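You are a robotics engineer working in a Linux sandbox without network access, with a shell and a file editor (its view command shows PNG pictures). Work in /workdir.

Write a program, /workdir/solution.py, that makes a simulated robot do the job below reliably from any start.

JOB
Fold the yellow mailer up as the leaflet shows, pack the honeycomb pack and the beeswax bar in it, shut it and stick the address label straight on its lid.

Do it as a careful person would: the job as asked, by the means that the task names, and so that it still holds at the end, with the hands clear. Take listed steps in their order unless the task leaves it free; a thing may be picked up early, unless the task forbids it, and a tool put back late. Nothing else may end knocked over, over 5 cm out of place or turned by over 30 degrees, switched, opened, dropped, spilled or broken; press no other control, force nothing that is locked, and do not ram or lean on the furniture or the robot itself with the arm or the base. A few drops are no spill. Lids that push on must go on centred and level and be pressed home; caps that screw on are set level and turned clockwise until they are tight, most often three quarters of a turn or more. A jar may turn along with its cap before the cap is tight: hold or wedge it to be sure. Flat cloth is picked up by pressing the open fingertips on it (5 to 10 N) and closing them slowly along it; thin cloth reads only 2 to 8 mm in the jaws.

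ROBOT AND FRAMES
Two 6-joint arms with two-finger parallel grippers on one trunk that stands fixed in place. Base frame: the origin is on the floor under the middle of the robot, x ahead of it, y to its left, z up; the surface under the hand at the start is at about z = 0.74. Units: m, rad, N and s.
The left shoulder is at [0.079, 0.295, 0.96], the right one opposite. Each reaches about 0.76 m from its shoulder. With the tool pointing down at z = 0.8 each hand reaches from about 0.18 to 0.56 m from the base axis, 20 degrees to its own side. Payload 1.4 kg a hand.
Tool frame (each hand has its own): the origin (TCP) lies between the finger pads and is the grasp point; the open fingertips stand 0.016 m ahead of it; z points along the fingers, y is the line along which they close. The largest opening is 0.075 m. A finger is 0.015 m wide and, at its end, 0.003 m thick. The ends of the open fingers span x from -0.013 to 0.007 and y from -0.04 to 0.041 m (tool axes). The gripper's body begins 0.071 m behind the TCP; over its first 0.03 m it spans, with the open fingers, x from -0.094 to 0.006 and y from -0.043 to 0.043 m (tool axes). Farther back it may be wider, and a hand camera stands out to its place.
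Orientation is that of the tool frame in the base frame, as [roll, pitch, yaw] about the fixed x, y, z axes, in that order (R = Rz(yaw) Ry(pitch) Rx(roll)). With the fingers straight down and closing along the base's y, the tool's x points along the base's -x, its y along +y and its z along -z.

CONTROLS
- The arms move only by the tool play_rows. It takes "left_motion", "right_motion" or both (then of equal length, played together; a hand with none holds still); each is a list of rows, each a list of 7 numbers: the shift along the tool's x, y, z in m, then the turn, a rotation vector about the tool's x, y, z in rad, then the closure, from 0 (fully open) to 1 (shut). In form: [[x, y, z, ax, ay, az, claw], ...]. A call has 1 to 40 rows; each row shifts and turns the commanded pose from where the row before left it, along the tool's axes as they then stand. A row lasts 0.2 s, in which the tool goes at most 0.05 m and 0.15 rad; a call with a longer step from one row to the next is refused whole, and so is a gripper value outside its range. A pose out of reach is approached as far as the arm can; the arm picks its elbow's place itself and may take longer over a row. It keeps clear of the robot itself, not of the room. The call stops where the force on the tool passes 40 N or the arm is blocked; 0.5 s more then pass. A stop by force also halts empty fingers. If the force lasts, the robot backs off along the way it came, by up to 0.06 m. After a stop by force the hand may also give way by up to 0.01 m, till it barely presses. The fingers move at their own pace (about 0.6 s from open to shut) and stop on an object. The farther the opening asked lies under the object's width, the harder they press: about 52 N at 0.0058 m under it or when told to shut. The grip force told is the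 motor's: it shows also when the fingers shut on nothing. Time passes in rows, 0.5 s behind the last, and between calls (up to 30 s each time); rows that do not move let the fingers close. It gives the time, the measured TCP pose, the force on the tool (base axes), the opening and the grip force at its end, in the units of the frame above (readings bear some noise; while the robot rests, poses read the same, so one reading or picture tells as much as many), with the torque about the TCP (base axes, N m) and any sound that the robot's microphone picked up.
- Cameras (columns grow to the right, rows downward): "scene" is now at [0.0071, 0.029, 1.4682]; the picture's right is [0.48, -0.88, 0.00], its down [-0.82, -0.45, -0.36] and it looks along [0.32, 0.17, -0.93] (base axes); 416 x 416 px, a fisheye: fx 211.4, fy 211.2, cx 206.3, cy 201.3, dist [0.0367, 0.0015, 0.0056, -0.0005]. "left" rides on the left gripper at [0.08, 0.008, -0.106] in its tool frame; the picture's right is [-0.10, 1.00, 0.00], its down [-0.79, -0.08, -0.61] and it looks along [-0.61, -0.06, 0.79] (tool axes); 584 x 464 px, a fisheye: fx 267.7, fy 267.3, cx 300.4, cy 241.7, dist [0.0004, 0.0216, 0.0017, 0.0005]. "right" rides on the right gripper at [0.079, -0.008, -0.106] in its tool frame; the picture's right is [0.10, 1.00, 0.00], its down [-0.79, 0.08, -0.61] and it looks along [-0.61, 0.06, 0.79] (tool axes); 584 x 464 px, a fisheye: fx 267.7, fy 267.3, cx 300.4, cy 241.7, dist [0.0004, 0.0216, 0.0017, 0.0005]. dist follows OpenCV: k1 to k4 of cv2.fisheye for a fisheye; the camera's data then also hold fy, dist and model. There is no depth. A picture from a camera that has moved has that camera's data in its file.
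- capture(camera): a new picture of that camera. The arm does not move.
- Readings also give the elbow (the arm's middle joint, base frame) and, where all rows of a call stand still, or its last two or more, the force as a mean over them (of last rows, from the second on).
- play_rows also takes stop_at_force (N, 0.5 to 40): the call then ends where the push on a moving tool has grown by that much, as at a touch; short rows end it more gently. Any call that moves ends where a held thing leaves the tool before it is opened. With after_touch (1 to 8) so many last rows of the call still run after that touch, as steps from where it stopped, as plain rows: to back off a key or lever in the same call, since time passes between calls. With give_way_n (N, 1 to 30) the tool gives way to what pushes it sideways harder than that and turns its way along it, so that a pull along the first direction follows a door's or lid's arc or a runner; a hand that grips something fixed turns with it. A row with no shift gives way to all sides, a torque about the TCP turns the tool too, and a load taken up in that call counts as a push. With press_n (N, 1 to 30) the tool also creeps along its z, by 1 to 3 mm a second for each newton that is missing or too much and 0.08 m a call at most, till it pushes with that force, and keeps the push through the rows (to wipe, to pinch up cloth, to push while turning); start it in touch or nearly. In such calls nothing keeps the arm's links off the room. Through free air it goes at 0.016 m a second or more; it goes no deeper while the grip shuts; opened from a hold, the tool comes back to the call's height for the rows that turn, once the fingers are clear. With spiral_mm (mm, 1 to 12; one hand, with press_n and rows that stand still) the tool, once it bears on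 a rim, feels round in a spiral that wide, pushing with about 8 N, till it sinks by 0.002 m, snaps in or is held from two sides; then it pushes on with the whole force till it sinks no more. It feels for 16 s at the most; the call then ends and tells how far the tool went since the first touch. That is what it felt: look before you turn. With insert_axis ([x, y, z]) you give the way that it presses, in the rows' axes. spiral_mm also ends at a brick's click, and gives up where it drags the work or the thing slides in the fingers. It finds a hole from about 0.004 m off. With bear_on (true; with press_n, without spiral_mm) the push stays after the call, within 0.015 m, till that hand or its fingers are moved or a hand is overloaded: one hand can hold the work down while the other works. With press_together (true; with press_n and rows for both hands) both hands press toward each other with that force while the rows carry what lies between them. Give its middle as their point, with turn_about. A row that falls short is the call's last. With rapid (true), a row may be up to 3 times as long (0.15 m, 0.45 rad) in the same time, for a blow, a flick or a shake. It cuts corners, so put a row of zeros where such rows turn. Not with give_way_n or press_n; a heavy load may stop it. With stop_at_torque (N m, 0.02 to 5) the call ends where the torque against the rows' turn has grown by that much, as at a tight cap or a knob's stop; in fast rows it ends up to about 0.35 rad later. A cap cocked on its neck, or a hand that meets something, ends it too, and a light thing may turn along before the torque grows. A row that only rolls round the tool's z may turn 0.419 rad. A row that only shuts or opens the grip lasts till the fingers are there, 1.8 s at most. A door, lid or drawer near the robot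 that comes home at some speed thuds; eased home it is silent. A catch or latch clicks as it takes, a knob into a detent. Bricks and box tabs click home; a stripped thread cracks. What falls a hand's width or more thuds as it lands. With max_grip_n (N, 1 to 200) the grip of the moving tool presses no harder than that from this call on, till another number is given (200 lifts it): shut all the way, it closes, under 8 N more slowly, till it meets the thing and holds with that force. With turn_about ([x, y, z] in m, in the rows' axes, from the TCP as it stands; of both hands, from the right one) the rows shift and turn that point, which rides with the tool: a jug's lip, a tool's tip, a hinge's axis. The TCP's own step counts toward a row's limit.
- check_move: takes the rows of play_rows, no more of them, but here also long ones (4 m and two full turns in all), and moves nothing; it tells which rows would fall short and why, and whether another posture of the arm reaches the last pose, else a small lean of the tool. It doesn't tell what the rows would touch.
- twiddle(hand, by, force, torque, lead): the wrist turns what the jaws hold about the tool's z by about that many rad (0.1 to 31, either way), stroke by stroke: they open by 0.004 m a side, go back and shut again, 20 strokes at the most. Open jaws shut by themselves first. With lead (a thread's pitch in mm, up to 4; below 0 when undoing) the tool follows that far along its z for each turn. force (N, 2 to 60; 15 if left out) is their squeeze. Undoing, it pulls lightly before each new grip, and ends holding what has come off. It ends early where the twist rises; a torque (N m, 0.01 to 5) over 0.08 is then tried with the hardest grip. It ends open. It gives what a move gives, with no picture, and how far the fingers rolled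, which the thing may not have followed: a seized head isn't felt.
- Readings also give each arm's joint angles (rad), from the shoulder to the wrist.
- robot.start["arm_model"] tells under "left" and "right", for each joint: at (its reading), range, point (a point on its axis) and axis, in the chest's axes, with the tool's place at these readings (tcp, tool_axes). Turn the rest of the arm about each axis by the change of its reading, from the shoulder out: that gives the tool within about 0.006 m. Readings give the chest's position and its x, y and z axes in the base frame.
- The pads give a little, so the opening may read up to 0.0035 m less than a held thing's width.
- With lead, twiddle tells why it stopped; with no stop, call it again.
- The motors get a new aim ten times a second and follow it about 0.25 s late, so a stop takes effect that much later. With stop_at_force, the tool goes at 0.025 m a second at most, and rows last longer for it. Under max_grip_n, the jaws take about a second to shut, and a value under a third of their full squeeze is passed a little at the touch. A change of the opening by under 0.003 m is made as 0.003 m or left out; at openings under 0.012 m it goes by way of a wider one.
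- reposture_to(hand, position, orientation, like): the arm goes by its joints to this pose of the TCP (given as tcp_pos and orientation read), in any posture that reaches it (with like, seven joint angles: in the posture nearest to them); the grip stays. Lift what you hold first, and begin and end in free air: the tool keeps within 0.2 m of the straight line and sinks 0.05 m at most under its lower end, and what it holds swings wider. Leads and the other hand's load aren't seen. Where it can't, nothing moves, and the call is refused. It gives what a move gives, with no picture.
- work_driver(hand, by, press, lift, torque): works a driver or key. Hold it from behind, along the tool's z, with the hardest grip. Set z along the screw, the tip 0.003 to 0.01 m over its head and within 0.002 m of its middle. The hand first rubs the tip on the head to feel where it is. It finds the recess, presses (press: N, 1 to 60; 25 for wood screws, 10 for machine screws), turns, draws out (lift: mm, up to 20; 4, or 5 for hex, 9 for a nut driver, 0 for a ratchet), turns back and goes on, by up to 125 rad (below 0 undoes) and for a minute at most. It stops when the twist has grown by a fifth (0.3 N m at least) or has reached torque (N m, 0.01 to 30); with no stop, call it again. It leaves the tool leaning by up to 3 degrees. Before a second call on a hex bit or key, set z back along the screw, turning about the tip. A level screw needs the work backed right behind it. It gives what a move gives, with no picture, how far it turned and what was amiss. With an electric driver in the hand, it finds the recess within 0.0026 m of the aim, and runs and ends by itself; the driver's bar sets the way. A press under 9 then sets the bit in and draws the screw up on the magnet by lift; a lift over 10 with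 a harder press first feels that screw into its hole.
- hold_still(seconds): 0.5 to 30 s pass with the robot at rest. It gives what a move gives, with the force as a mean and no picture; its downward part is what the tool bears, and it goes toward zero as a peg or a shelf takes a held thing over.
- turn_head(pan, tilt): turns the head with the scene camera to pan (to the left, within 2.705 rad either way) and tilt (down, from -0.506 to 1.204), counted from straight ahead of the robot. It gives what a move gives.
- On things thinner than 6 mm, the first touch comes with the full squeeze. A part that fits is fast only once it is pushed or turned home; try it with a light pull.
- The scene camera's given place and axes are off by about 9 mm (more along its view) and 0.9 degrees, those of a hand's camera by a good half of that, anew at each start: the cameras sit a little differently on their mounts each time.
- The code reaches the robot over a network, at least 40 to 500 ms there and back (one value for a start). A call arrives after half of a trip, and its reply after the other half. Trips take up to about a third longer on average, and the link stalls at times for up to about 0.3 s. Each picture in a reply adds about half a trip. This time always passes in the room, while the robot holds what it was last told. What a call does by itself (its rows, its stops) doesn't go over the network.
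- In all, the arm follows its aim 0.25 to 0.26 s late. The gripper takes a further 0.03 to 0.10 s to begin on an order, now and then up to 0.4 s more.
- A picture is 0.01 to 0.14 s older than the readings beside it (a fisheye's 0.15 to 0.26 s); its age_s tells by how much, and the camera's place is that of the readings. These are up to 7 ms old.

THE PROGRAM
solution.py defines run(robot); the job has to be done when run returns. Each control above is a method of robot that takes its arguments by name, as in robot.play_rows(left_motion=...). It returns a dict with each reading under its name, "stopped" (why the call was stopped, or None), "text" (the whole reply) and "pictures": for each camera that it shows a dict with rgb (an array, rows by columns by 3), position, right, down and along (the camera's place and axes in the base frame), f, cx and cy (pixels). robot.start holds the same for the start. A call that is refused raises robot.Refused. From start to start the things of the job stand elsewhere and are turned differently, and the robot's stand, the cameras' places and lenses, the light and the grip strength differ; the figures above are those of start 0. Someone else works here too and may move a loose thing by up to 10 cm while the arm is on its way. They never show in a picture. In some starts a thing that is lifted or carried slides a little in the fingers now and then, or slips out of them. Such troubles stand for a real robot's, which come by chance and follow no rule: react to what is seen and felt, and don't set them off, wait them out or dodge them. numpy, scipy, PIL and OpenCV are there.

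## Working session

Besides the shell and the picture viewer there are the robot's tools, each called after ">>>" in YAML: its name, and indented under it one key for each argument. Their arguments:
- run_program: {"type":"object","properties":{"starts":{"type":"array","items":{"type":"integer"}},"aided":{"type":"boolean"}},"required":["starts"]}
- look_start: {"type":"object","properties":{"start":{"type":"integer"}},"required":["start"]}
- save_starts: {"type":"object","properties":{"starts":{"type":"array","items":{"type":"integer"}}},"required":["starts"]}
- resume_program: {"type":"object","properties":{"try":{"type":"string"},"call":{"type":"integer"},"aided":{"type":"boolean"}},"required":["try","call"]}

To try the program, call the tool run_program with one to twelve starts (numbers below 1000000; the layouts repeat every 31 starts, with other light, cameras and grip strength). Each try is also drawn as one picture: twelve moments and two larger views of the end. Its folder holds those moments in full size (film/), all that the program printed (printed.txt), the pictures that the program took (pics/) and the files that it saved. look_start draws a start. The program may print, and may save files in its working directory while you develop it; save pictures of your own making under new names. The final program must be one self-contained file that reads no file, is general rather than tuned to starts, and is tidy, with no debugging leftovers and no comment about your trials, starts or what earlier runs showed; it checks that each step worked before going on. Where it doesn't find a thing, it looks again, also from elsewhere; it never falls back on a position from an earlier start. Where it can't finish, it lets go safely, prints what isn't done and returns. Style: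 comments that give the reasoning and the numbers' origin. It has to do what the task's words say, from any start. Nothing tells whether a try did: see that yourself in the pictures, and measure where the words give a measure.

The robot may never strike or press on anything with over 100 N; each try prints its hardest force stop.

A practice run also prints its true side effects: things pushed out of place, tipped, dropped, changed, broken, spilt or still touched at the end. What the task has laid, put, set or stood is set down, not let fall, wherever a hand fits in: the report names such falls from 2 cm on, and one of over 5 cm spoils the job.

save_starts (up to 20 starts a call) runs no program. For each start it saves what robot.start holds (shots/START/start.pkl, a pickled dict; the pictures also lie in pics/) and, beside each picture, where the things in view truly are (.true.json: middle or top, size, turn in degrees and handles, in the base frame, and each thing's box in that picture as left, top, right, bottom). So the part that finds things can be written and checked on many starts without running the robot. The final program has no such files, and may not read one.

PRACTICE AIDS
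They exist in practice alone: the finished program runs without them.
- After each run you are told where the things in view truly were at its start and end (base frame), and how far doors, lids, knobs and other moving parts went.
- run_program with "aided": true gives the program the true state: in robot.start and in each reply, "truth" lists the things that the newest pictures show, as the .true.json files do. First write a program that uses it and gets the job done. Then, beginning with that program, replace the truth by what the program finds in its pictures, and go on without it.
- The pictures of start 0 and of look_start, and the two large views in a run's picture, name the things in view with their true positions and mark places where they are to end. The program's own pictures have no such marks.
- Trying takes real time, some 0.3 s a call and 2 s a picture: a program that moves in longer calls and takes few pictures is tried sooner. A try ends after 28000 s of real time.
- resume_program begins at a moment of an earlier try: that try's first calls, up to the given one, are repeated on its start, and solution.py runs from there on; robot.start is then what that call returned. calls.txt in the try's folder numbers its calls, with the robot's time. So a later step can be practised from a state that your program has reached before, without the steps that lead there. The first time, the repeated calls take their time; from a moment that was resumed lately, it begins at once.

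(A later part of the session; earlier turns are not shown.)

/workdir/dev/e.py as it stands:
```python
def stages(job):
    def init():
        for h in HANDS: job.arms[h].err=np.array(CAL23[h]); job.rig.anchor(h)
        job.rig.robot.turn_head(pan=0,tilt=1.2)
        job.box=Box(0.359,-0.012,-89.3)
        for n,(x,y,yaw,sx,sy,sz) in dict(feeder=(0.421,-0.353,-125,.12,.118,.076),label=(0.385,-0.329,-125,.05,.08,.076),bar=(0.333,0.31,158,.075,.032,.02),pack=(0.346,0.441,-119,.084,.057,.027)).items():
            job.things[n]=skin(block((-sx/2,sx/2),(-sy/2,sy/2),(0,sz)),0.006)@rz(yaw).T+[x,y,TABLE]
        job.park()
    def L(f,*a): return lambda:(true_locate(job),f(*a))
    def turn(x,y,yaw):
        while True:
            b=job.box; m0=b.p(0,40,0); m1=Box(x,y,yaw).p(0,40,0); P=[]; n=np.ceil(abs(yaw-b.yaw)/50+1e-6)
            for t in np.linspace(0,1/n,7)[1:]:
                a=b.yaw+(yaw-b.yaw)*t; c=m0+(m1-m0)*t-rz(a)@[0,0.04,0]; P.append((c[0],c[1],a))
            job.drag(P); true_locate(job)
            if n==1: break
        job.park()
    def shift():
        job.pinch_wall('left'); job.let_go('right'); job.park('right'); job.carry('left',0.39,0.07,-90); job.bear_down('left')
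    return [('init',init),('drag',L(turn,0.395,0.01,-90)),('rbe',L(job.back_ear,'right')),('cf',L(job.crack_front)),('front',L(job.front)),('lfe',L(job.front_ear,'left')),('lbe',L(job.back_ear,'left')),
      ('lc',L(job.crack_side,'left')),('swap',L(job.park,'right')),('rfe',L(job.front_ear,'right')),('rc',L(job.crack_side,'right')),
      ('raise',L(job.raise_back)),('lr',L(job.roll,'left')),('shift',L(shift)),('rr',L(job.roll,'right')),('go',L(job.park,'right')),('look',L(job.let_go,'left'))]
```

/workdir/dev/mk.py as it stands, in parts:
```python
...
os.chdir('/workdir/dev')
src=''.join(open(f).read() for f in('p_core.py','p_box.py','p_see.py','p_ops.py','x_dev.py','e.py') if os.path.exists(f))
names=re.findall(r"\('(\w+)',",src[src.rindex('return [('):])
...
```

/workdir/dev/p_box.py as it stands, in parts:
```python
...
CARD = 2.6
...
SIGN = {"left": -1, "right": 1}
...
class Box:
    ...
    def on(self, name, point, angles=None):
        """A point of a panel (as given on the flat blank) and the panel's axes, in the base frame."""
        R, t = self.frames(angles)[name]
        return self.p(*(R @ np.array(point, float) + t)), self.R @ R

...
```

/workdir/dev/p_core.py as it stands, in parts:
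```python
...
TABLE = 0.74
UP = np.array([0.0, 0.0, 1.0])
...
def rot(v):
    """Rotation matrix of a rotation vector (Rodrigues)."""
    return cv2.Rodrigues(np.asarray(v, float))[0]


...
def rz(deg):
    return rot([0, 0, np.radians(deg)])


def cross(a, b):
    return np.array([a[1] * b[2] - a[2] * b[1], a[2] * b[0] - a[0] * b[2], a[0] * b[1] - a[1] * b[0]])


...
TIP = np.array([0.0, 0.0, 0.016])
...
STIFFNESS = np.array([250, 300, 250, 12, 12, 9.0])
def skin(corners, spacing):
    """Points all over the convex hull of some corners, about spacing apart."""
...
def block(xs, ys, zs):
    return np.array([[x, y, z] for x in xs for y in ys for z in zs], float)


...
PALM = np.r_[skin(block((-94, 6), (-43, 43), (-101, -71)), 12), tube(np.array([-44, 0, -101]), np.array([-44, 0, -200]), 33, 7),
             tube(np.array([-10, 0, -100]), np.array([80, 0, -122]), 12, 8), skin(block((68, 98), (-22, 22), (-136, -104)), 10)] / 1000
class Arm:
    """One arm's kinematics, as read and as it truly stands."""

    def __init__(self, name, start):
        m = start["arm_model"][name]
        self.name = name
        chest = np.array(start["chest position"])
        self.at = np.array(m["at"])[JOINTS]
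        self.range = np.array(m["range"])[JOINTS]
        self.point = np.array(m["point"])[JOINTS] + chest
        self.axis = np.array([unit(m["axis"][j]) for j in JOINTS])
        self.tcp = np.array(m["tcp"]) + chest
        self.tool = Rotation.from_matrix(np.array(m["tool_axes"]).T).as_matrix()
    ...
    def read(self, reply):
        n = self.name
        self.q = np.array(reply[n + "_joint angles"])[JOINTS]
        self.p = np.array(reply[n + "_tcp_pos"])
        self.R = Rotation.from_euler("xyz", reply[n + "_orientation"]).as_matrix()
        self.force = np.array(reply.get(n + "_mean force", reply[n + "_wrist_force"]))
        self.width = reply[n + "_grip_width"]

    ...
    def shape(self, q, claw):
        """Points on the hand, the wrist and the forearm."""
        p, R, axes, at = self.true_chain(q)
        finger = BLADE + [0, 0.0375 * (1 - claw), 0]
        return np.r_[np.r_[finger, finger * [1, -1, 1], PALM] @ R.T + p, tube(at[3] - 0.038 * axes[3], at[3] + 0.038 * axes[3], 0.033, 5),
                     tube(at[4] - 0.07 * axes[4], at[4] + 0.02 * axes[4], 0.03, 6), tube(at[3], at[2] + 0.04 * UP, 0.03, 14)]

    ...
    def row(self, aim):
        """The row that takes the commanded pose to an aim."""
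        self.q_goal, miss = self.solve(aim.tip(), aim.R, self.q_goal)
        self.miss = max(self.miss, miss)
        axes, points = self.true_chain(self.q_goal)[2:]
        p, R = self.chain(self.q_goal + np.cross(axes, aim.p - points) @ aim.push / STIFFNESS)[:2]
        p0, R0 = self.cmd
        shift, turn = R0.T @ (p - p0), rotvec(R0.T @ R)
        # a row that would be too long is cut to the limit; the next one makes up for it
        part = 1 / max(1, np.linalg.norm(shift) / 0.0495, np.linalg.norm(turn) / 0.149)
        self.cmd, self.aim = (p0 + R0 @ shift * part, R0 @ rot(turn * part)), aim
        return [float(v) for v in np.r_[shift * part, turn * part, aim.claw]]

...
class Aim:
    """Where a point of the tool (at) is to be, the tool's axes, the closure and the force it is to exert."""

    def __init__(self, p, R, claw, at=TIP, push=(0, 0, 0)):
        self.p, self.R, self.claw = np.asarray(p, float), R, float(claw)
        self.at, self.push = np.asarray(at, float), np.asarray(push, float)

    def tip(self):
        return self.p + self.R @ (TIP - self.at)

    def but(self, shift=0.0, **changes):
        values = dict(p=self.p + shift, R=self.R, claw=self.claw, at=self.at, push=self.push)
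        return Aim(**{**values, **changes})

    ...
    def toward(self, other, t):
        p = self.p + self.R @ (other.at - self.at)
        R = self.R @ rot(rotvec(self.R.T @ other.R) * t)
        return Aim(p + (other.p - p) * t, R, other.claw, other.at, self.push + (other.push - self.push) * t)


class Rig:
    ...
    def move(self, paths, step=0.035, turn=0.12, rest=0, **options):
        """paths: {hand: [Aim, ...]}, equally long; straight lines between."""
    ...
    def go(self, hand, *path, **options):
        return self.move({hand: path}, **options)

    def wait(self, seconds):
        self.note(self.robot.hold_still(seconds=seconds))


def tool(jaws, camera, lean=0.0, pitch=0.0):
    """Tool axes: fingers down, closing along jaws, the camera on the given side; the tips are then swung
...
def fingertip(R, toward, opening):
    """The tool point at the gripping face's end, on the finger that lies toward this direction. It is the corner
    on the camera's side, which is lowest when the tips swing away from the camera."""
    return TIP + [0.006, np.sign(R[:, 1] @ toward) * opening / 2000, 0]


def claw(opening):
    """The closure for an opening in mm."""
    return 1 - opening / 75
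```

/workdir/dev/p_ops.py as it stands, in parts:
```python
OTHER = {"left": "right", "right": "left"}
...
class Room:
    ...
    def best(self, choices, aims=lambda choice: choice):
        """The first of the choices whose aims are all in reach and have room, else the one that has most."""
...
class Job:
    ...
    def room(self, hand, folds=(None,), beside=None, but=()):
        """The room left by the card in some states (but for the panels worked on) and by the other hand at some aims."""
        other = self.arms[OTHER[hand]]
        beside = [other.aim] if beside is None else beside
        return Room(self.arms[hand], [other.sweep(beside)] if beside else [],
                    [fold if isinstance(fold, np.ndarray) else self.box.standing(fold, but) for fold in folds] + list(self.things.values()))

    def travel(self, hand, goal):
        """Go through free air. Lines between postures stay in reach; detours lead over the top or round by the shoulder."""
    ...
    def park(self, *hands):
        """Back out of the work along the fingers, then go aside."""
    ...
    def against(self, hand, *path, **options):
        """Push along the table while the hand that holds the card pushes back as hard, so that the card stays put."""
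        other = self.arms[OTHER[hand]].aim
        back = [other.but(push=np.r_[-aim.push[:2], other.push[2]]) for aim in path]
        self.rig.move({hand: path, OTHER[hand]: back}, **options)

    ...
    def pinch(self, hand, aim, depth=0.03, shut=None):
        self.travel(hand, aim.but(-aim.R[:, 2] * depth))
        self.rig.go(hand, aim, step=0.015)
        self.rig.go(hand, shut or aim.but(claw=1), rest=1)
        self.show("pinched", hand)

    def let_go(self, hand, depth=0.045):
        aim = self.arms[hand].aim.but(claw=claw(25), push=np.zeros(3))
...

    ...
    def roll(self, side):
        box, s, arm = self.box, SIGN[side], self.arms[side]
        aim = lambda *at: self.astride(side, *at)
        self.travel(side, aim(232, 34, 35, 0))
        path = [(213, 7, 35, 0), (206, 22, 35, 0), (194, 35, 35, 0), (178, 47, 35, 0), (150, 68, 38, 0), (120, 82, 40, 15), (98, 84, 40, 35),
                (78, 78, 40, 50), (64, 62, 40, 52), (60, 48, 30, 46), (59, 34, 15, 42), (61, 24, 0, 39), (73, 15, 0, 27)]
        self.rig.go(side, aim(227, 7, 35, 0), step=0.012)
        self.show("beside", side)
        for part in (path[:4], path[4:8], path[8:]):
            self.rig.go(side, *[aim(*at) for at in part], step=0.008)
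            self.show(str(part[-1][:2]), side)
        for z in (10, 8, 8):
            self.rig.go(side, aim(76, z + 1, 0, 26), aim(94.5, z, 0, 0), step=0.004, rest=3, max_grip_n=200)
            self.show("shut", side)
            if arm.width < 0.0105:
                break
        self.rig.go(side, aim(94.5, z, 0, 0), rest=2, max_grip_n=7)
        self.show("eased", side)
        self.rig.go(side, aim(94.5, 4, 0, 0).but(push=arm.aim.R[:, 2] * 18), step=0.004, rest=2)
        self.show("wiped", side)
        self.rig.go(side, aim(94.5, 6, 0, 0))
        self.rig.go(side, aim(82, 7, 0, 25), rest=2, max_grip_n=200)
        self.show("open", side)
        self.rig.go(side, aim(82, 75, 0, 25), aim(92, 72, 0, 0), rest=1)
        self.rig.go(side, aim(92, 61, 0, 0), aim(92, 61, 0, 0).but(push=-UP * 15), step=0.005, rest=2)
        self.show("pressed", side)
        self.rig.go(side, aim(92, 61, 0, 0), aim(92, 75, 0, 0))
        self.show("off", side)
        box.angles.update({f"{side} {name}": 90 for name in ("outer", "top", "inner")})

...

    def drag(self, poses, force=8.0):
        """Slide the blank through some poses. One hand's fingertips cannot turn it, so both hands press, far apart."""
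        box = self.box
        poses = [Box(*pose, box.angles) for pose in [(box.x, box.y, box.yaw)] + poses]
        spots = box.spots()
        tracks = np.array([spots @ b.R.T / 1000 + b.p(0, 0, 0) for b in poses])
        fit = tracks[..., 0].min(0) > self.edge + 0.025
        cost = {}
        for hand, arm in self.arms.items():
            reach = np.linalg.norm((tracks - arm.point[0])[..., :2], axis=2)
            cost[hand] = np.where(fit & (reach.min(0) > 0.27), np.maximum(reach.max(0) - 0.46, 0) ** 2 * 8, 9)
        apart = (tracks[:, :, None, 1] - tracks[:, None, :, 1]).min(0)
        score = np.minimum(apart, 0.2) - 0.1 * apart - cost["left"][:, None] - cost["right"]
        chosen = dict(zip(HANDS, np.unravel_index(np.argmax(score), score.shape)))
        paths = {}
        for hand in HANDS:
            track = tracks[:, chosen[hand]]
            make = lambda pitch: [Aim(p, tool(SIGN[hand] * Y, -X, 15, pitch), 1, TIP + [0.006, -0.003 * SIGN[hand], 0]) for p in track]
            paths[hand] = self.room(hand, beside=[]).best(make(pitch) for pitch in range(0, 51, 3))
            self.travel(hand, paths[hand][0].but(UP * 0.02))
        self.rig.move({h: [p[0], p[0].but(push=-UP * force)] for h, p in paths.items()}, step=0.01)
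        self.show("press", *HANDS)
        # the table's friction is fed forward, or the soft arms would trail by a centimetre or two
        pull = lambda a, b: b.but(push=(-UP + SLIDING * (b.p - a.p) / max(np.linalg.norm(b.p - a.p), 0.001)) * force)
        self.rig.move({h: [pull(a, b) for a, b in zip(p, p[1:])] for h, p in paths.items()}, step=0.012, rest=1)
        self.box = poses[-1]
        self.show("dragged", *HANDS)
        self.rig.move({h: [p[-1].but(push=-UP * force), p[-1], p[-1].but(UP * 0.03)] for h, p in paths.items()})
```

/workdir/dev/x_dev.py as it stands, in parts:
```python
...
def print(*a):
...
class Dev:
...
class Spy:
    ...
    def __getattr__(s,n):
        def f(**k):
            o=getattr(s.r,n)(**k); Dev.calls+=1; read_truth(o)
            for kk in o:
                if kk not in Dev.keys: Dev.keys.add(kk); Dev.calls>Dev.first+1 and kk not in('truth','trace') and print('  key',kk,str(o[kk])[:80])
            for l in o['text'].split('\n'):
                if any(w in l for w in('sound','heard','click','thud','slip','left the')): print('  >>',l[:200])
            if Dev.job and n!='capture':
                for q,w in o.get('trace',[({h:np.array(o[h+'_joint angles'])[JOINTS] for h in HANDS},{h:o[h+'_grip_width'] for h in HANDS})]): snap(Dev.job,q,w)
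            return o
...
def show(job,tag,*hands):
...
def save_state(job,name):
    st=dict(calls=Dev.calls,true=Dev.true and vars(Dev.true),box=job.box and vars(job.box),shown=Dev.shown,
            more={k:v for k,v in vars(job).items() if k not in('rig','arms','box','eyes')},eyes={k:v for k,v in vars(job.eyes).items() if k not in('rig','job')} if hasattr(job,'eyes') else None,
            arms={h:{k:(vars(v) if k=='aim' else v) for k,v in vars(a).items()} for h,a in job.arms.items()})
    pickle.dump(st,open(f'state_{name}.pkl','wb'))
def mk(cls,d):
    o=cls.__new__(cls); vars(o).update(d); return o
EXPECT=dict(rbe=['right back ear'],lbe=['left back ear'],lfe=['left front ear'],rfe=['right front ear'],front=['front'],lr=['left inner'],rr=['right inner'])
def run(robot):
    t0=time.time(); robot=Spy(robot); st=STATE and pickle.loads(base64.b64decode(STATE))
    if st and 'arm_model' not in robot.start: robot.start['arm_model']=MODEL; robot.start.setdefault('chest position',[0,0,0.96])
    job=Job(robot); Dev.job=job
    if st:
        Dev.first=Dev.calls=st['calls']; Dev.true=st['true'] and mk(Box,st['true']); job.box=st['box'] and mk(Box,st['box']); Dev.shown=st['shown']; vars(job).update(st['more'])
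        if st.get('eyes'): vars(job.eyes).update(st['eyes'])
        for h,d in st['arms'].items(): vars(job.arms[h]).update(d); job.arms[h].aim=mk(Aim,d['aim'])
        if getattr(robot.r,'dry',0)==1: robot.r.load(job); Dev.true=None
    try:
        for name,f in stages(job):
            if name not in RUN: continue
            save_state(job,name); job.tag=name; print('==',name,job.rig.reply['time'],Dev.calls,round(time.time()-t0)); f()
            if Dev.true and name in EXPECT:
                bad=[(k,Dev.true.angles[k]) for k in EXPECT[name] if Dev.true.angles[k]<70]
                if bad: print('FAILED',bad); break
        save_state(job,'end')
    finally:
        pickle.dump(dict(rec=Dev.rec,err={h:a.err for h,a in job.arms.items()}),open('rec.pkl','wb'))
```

```bash
cd /workdir/dev
python3 - <<'E'
s=open('p_core.py').read()
s=s.replace('''    def __init__(self, p, R, claw, at=TIP, push=(0, 0, 0)):
        self.p, self.R, self.claw = np.asarray(p, float), R, float(claw)
        self.at, self.push = np.asarray(at, float), np.asarray(push, float)
''','''    twist = np.zeros(3)

    def __init__(self, p, R, claw, at=TIP, push=(0, 0, 0), twist=(0, 0, 0)):
        self.p, self.R, self.claw = np.asarray(p, float), R, float(claw)
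        self.at, self.push, self.twist = np.asarray(at, float), np.asarray(push, float), np.asarray(twist, float)
''')
s=s.replace("at=self.at, push=self.push)","at=self.at, push=self.push, twist=self.twist)")
s=s.replace("self.push + (other.push - self.push) * t)","self.push + (other.push - self.push) * t,\n                   self.twist + (other.twist - self.twist) * t)")
s=s.replace("np.cross(axes, aim.p - points) @ aim.push / STIFFNESS)","(np.cross(axes, aim.p - points) @ aim.push + axes @ aim.twist) / STIFFNESS)")
s=s.replace('''    """One arm's kinematics, as read and as it truly stands."""
''','''    """One arm's kinematics, as read and as it truly stands."""

    load = np.zeros((0, 3))
''')
s=s.replace("finger * [1, -1, 1], PALM] @ R.T","finger * [1, -1, 1], PALM, self.load] @ R.T")
open('p_core.py','w').write(s)

s=open('p_box.py').read()
s+='''

class Thing:
    """A block that stands on the table: its middle, the way its length points, and its size in mm."""

    def __init__(self, x, y, yaw, size, base=TABLE):
        self.x, self.y, self.yaw, self.size, self.base = x, y, yaw, size, base

    def p(self, x, y, z):
        return np.array([self.x, self.y, self.base]) + rz(self.yaw) @ np.array([x, y, z], float) / 1000

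    def points(self):
        length, width, height = self.size
        return skin(block((-length / 2, length / 2), (-width / 2, width / 2), (0, height)), 6) @ rz(self.yaw).T / 1000 + self.p(0, 0, 0)
'''
open('p_box.py','w').write(s)

s=open('p_ops.py').read()
s=s.replace("+ list(self.things.values()))","+ [thing.points() for name, thing in self.things.items() if name not in but])")
s=s.replace("self.rig.go(side, aim(82, 75, 0, 25), aim(92, 72, 0, 0), rest=1)","self.rig.go(side, aim(82, 75, 0, 25), rest=1)\n        self.rig.go(side, aim(92, 72, 0, 0), rest=1)")
a=s.index("    def drag(self")
s=s[:a]+'''    def grips(self, thing, goal):
        """Ways to hold a thing across its width, each where it stands and at the goal; upright hands come first."""
        for pitch in range(0, 41, 8):
            for off in (0, 12):
                for here in (1, -1):
                    for there in (1, -1):
                        yield [Aim(at.p(way * off, 0, 7), rz(at.yaw) @ tool(Y, way * X, 0, pitch), claw(opening), TIP + [0.006, 0, 0])
                               for at, way, opening in ((thing, here, 75), (goal, there, thing.size[1] + 10))]

    def shift(self, hand, name, goal, over=0.025):
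        arm, thing = self.arms[hand], self.things[name]
        take, put = self.room(hand, but=[name]).best(self.grips(thing, goal), lambda pair: pair + [pair[0].but(UP * 0.04), pair[1].but(UP * over)])
        print("grip", take.R[:, 2], put.R[:, 2])
        self.travel(hand, take.but(UP * 0.04))
        self.rig.go(hand, take, step=0.012)
        self.rig.go(hand, take.but(claw=1), rest=5, max_grip_n=25)
        self.show("taken", hand)
        del self.things[name]
        arm.load = (thing.points() - take.tip()) @ take.R + TIP
        self.rig.go(hand, take.but(UP * 0.025, claw=1), step=0.012)
        self.travel(hand, put.but(UP * over, claw=1))
        self.show("over", hand)
        self.rig.go(hand, put.but(UP * 0.015, claw=1), step=0.015)
        self.rig.go(hand, put.but(claw=1), step=0.005, rest=1)
        self.show("down", hand)
        arm.load, self.things[name] = Arm.load, goal
        self.rig.go(hand, put, rest=2, max_grip_n=200)
        self.rig.go(hand, put.but(UP * over), step=0.015)

    def pack(self):
        for name, x in (("bar", 42), ("pack", -30)):
            spot = self.box.p(x, 4, CARD)
            self.shift("left", name, Thing(*spot[:2], self.box.yaw + 90, self.things[name].size, spot[2]), 0.072)

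    def on_lid(self, side, x, y, z, opening):
        """The hand comes from its own side, with the blades' sloping edges about upright, astride the plane of the upright lid."""
        return Aim(self.box.p(SIGN[side] * x, y, z), self.box.R @ tool(Y, SIGN[side] * X, 0, 50), claw(opening), TIP - [0.006, 0, 0])

    def wing(self, side):
        """The front finger goes round the wing's crease; the other then lies behind the lid, and the jaws finish the fold."""
        box, s, holder = self.box, SIGN[side], OTHER[side]

        def aim(x, y, opening, angle=0, force=0.0):
            middle = self.on_lid(side, x, y + opening / 2, 136, opening)
            a = np.radians(angle)
            return middle.but(push=box.R @ [-s * np.sin(a), -np.cos(a), 0] * force)

        def both(*path):
            grip = self.arms[holder].aim
            back = [grip.but(push=-aim.push, twist=cross(aim.push, aim.p - grip.p)) for aim in path]
            self.rig.move({side: path, holder: back}, step=0.008)
            self.show("wing", side, holder)

        self.pinch(holder, self.on_lid(holder, 55, 59, 160, 40), 0.075)
        self.travel(side, aim(160, 78, 55))
        self.rig.go(side, aim(123, 78, 55), step=0.015)
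        both(aim(123, 66, 55, 0, 1.5), aim(121, 55, 55, 20, 3), aim(113, 41, 55, 45, 3))
        both(aim(98, 30, 55, 75, 3), aim(82, 24, 55, 100, 3))
        both(aim(64, 29, 46, 128, 3), aim(52, 38, 35, 148, 3))
        both(aim(42, 42, 28, 160, 2), aim(38, 47.3, 13))
        self.rig.wait(3)
        self.show("held", side)
        both(aim(42, 36, 40), aim(64, 18, 60), aim(105, 14, 60), aim(140, 14, 60))
        box.angles[side + " wing"] = 96
        self.let_go(holder, 0.075)

    def tuck(self):
        box, last = self.box, 112
        grip = self.on_lid("left", 45, 59, 210, 40)
        turned = lambda angle: grip.but(claw=1).turned(box.p(0, 59, 174), rot(box.R @ X * np.radians(angle)))
        self.pinch("left", grip, 0.04)
        for angles in ((0, 60), (60, last)):
            self.rig.go("left", *[turned(a) for a in np.linspace(*angles, 8)], step=0.012)
            self.show("tuck", "left")
        self.rig.wait(3)
        self.rig.go("left", *[turned(a) for a in np.linspace(last, 62, 6)], step=0.015)
        box.angles["tuck"] = 60
        self.let_go("left", 0.04)

    def close(self):
        box = self.box
        R = box.R @ tool(-X, -Y, 22, 10)
        rim = Aim(box.p(94.5, -25, 61), R, 1, TIP + [0.006, -0.003 * np.sign(R[2, 1]), 0])
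        self.travel("right", rim.but(UP * 0.015))
        self.rig.go("right", rim, rim.but(push=-UP * 14), step=0.006, rest=1)
        self.show("hold", "right")

        def cup(lid, tuck, lean, force=0.0, off=0.0):
            p, _ = box.on("tuck", (-25, 231.7 + 36, -CARD / 2 - off), {"lid": lid, "tuck": tuck})
            R = box.R @ tool(Y, -X, lean, 15)
            along = box.on("lid", (0, 0, 0), {"lid": lid})[1][:, 1]
            return Aim(p, R, claw(60), fingertip(R, box.R @ -Y, 60), -along * force)

        def press(y, z, force=0.0):
            R = box.R @ tool(Y, -X, 15, 15)
            return Aim(box.p(-25, y, z), R, claw(60), fingertip(R, box.R @ Y, 60), -UP * force)

        self.travel("left", cup(0, 55, 10, 0, 18))
        for path in ([(0, 60, 10, 1), (4, 75, 10, 3), (10, 90, 12, 3)], [(20, 103, 14, 3), (32, 110, 17, 3), (45, 114, 20, 3)],
                     [(54, 115, 20, 3), (60, 115, 20, 3)], [(64, 114, 20, 3), (68, 112, 20, 3)]):
            self.against("left", *[cup(*at) for at in path], step=0.008)
            self.show("cup", "left")
        self.against("left", press(-14, 86), press(-16, 76, 2), step=0.005)
        self.show("in", "left")
        self.against("left", press(-18, 60, 8), step=0.005, rest=3)
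        self.show("home", "left")
        self.against("left", press(-18, 62), press(-18, 100), step=0.01, rest=3)
        box.angles.update(lid=90, tuck=90)
        self.show("shut", "left")
        self.park()
        self.show("parked")

'''+s[a:]
open('p_ops.py','w').write(s)

e=open('e.py').read()
a=e.index("        for n,(x,y,yaw"); b=e.index("        job.park()\n    def L")
e=e[:a]+"        things()\n"+e[b:]
e=e.replace("def stages(job):\n","""def stages(job):
    def things():
        for n,(x,y,yaw,*size) in dict(feeder=(0.421,-0.353,-125,120,118,76),label=(0.385,-0.329,-125,50,80,76),bar=(0.333,0.31,158,75,32,20),pack=(0.346,0.441,-119,84,57,27)).items():
            if not isinstance(job.things.get(n),Thing): job.things[n]=Thing(x,y,yaw,size)
    things()
""")
e=e.replace("('go',L(job.park,'right')),('look',L(job.let_go,'left'))]","('go',L(lambda:(job.let_go('left'),job.park()))),('pack',L(job.pack)),\n      ('rw',L(job.wing,'right')),('lw',L(job.wing,'left')),('tuck',L(job.tuck)),('close',L(job.close)),('look',L(job.show,'end'))]")
open('e.py','w').write(e)
x=open('x_dev.py').read()
x=x.replace("            for kk in o:\n                if kk not in Dev.keys: Dev.keys.add(kk); Dev.calls>Dev.first+1 and kk not in('truth','trace') and print('  key',kk,str(o[kk])[:80])\n","")
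x=x.replace("more={k:v for k,v in vars(job).items() if k not in('rig','arms','box','eyes')}","things={k:vars(v) for k,v in job.things.items()},more={k:v for k,v in vars(job).items() if k not in('rig','arms','box','eyes','things')}")
x=x.replace("vars(job).update(st['more'])","vars(job).update(st['more']); job.things={k:mk(Thing,v) for k,v in st.get('things',{}).items()}")
x=x.replace("rr=['right inner'])","rr=['right inner'],rw=['right wing'],lw=['left wing'])")
open('x_dev.py','w').write(x)
E
python3 mk.py rr look 38 && python3 dry.py 23; grep "hold\|tight\|grip" /tmp/dry/log.txt
```

```text
resume 038_start23 call 146
out of reach left [416. 115. 901.] 0.6434 [-147.4  117.4  149.2   85.2  169.    34.7]
out of reach left [417. 115. 931.] 0.73 [-147.4  117.4  158.7  -87.4  177.4 -108.9]
out of reach left [417. 115. 931.] 0.6281 [-147.4  116.8  154.   -72.7  177.4  -43.9]
out of reach left [395. 146. 943.] 0.6302 [-147.4  117.   155.3  -77.7  177.4  -47.9]
out of reach left [426.  95. 950.] 0.641 [ 29.5  29.   69.8  65.5  82.9 -59.2]
rr : l.left front ear 0@0, l.left outer 0@0, l.left top 0@0, l.left inner 0@0, r.right inner 0@10, r.right wing 7@48, r.lid 7@47, r.right front ear 0@30, hh 24@27, r.right back ear 0@36, r.tuck 6@54
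go : l.left outer 6@58, l.left top 7@58, l.left inner 7@55, r.tuck 6@55
pack : l.right top 7@92, l.right inner 6@92, l.left top 7@122, l.left inner 6@122
rw : l.lid 0@140, l.tuck 0@140, l.left wing 2@140, r.right wing 0@152, r.lid 3@162, r.tuck 3@162
lw : r.right wing 2@181, r.lid 0@181, r.tuck 0@181, l.left wing 0@187, l.lid 3@197, l.tuck 3@197
tuck : l.tuck 0@215, l.left wing 2@227, l.plat 0@229, l.front 1@228, l.left front ear 0@228, l.left outer 0@228, l.left top 0@228, l.left inner 0@228, l.table -104@239
close : l.table -135@273, l.plat 0@242, r.lid 4@252, r.tuck 6@250, r.right wing 5@252, r.right front ear 7@252, r.right outer 3@252, r.right top 0@252, r.right inner 3@252, l.tuck 0@294, hh 19@298, l.lid 0@298, l.front 7@307
time 199 calls 82
tight left pack 0.79
grip [ 0.6 -0.2 -0.8] [ 0.6  0.  -0.8]
tight left pack 0.75
grip [ 0.3  0.6 -0.8] [ 0.6  0.  -0.8]
tight travel left close -8.9 -5.96
```

```bash
cd /workdir; ls; ls dev; wc -l dev/*.py
```

```text
__pycache__
blank.png
dev
m_scene.png
pics
runs
shots
solution.py
start0
tab.py
v.png
v2.png
base0.py
cal0.py
cal1.py
dry.py
e.py
e_main.py
fit0.py
kfit.py
kfit2.py
last.sh
lg.sh
mk.py
mk.sh
p_box.py
p_core.py
p_ops.py
util.py
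view.py
x_dev.py
   31 dev/base0.py
   49 dev/cal0.py
   13 dev/cal1.py
   40 dev/dry.py
   26 dev/e.py
   18 dev/e_main.py
   72 dev/fit0.py
   17 dev/kfit.py
   15 dev/kfit2.py
   11 dev/mk.py
   93 dev/p_box.py
  307 dev/p_core.py
  499 dev/p_ops.py
   45 dev/util.py
   89 dev/view.py
   88 dev/x_dev.py
 1413 total
```

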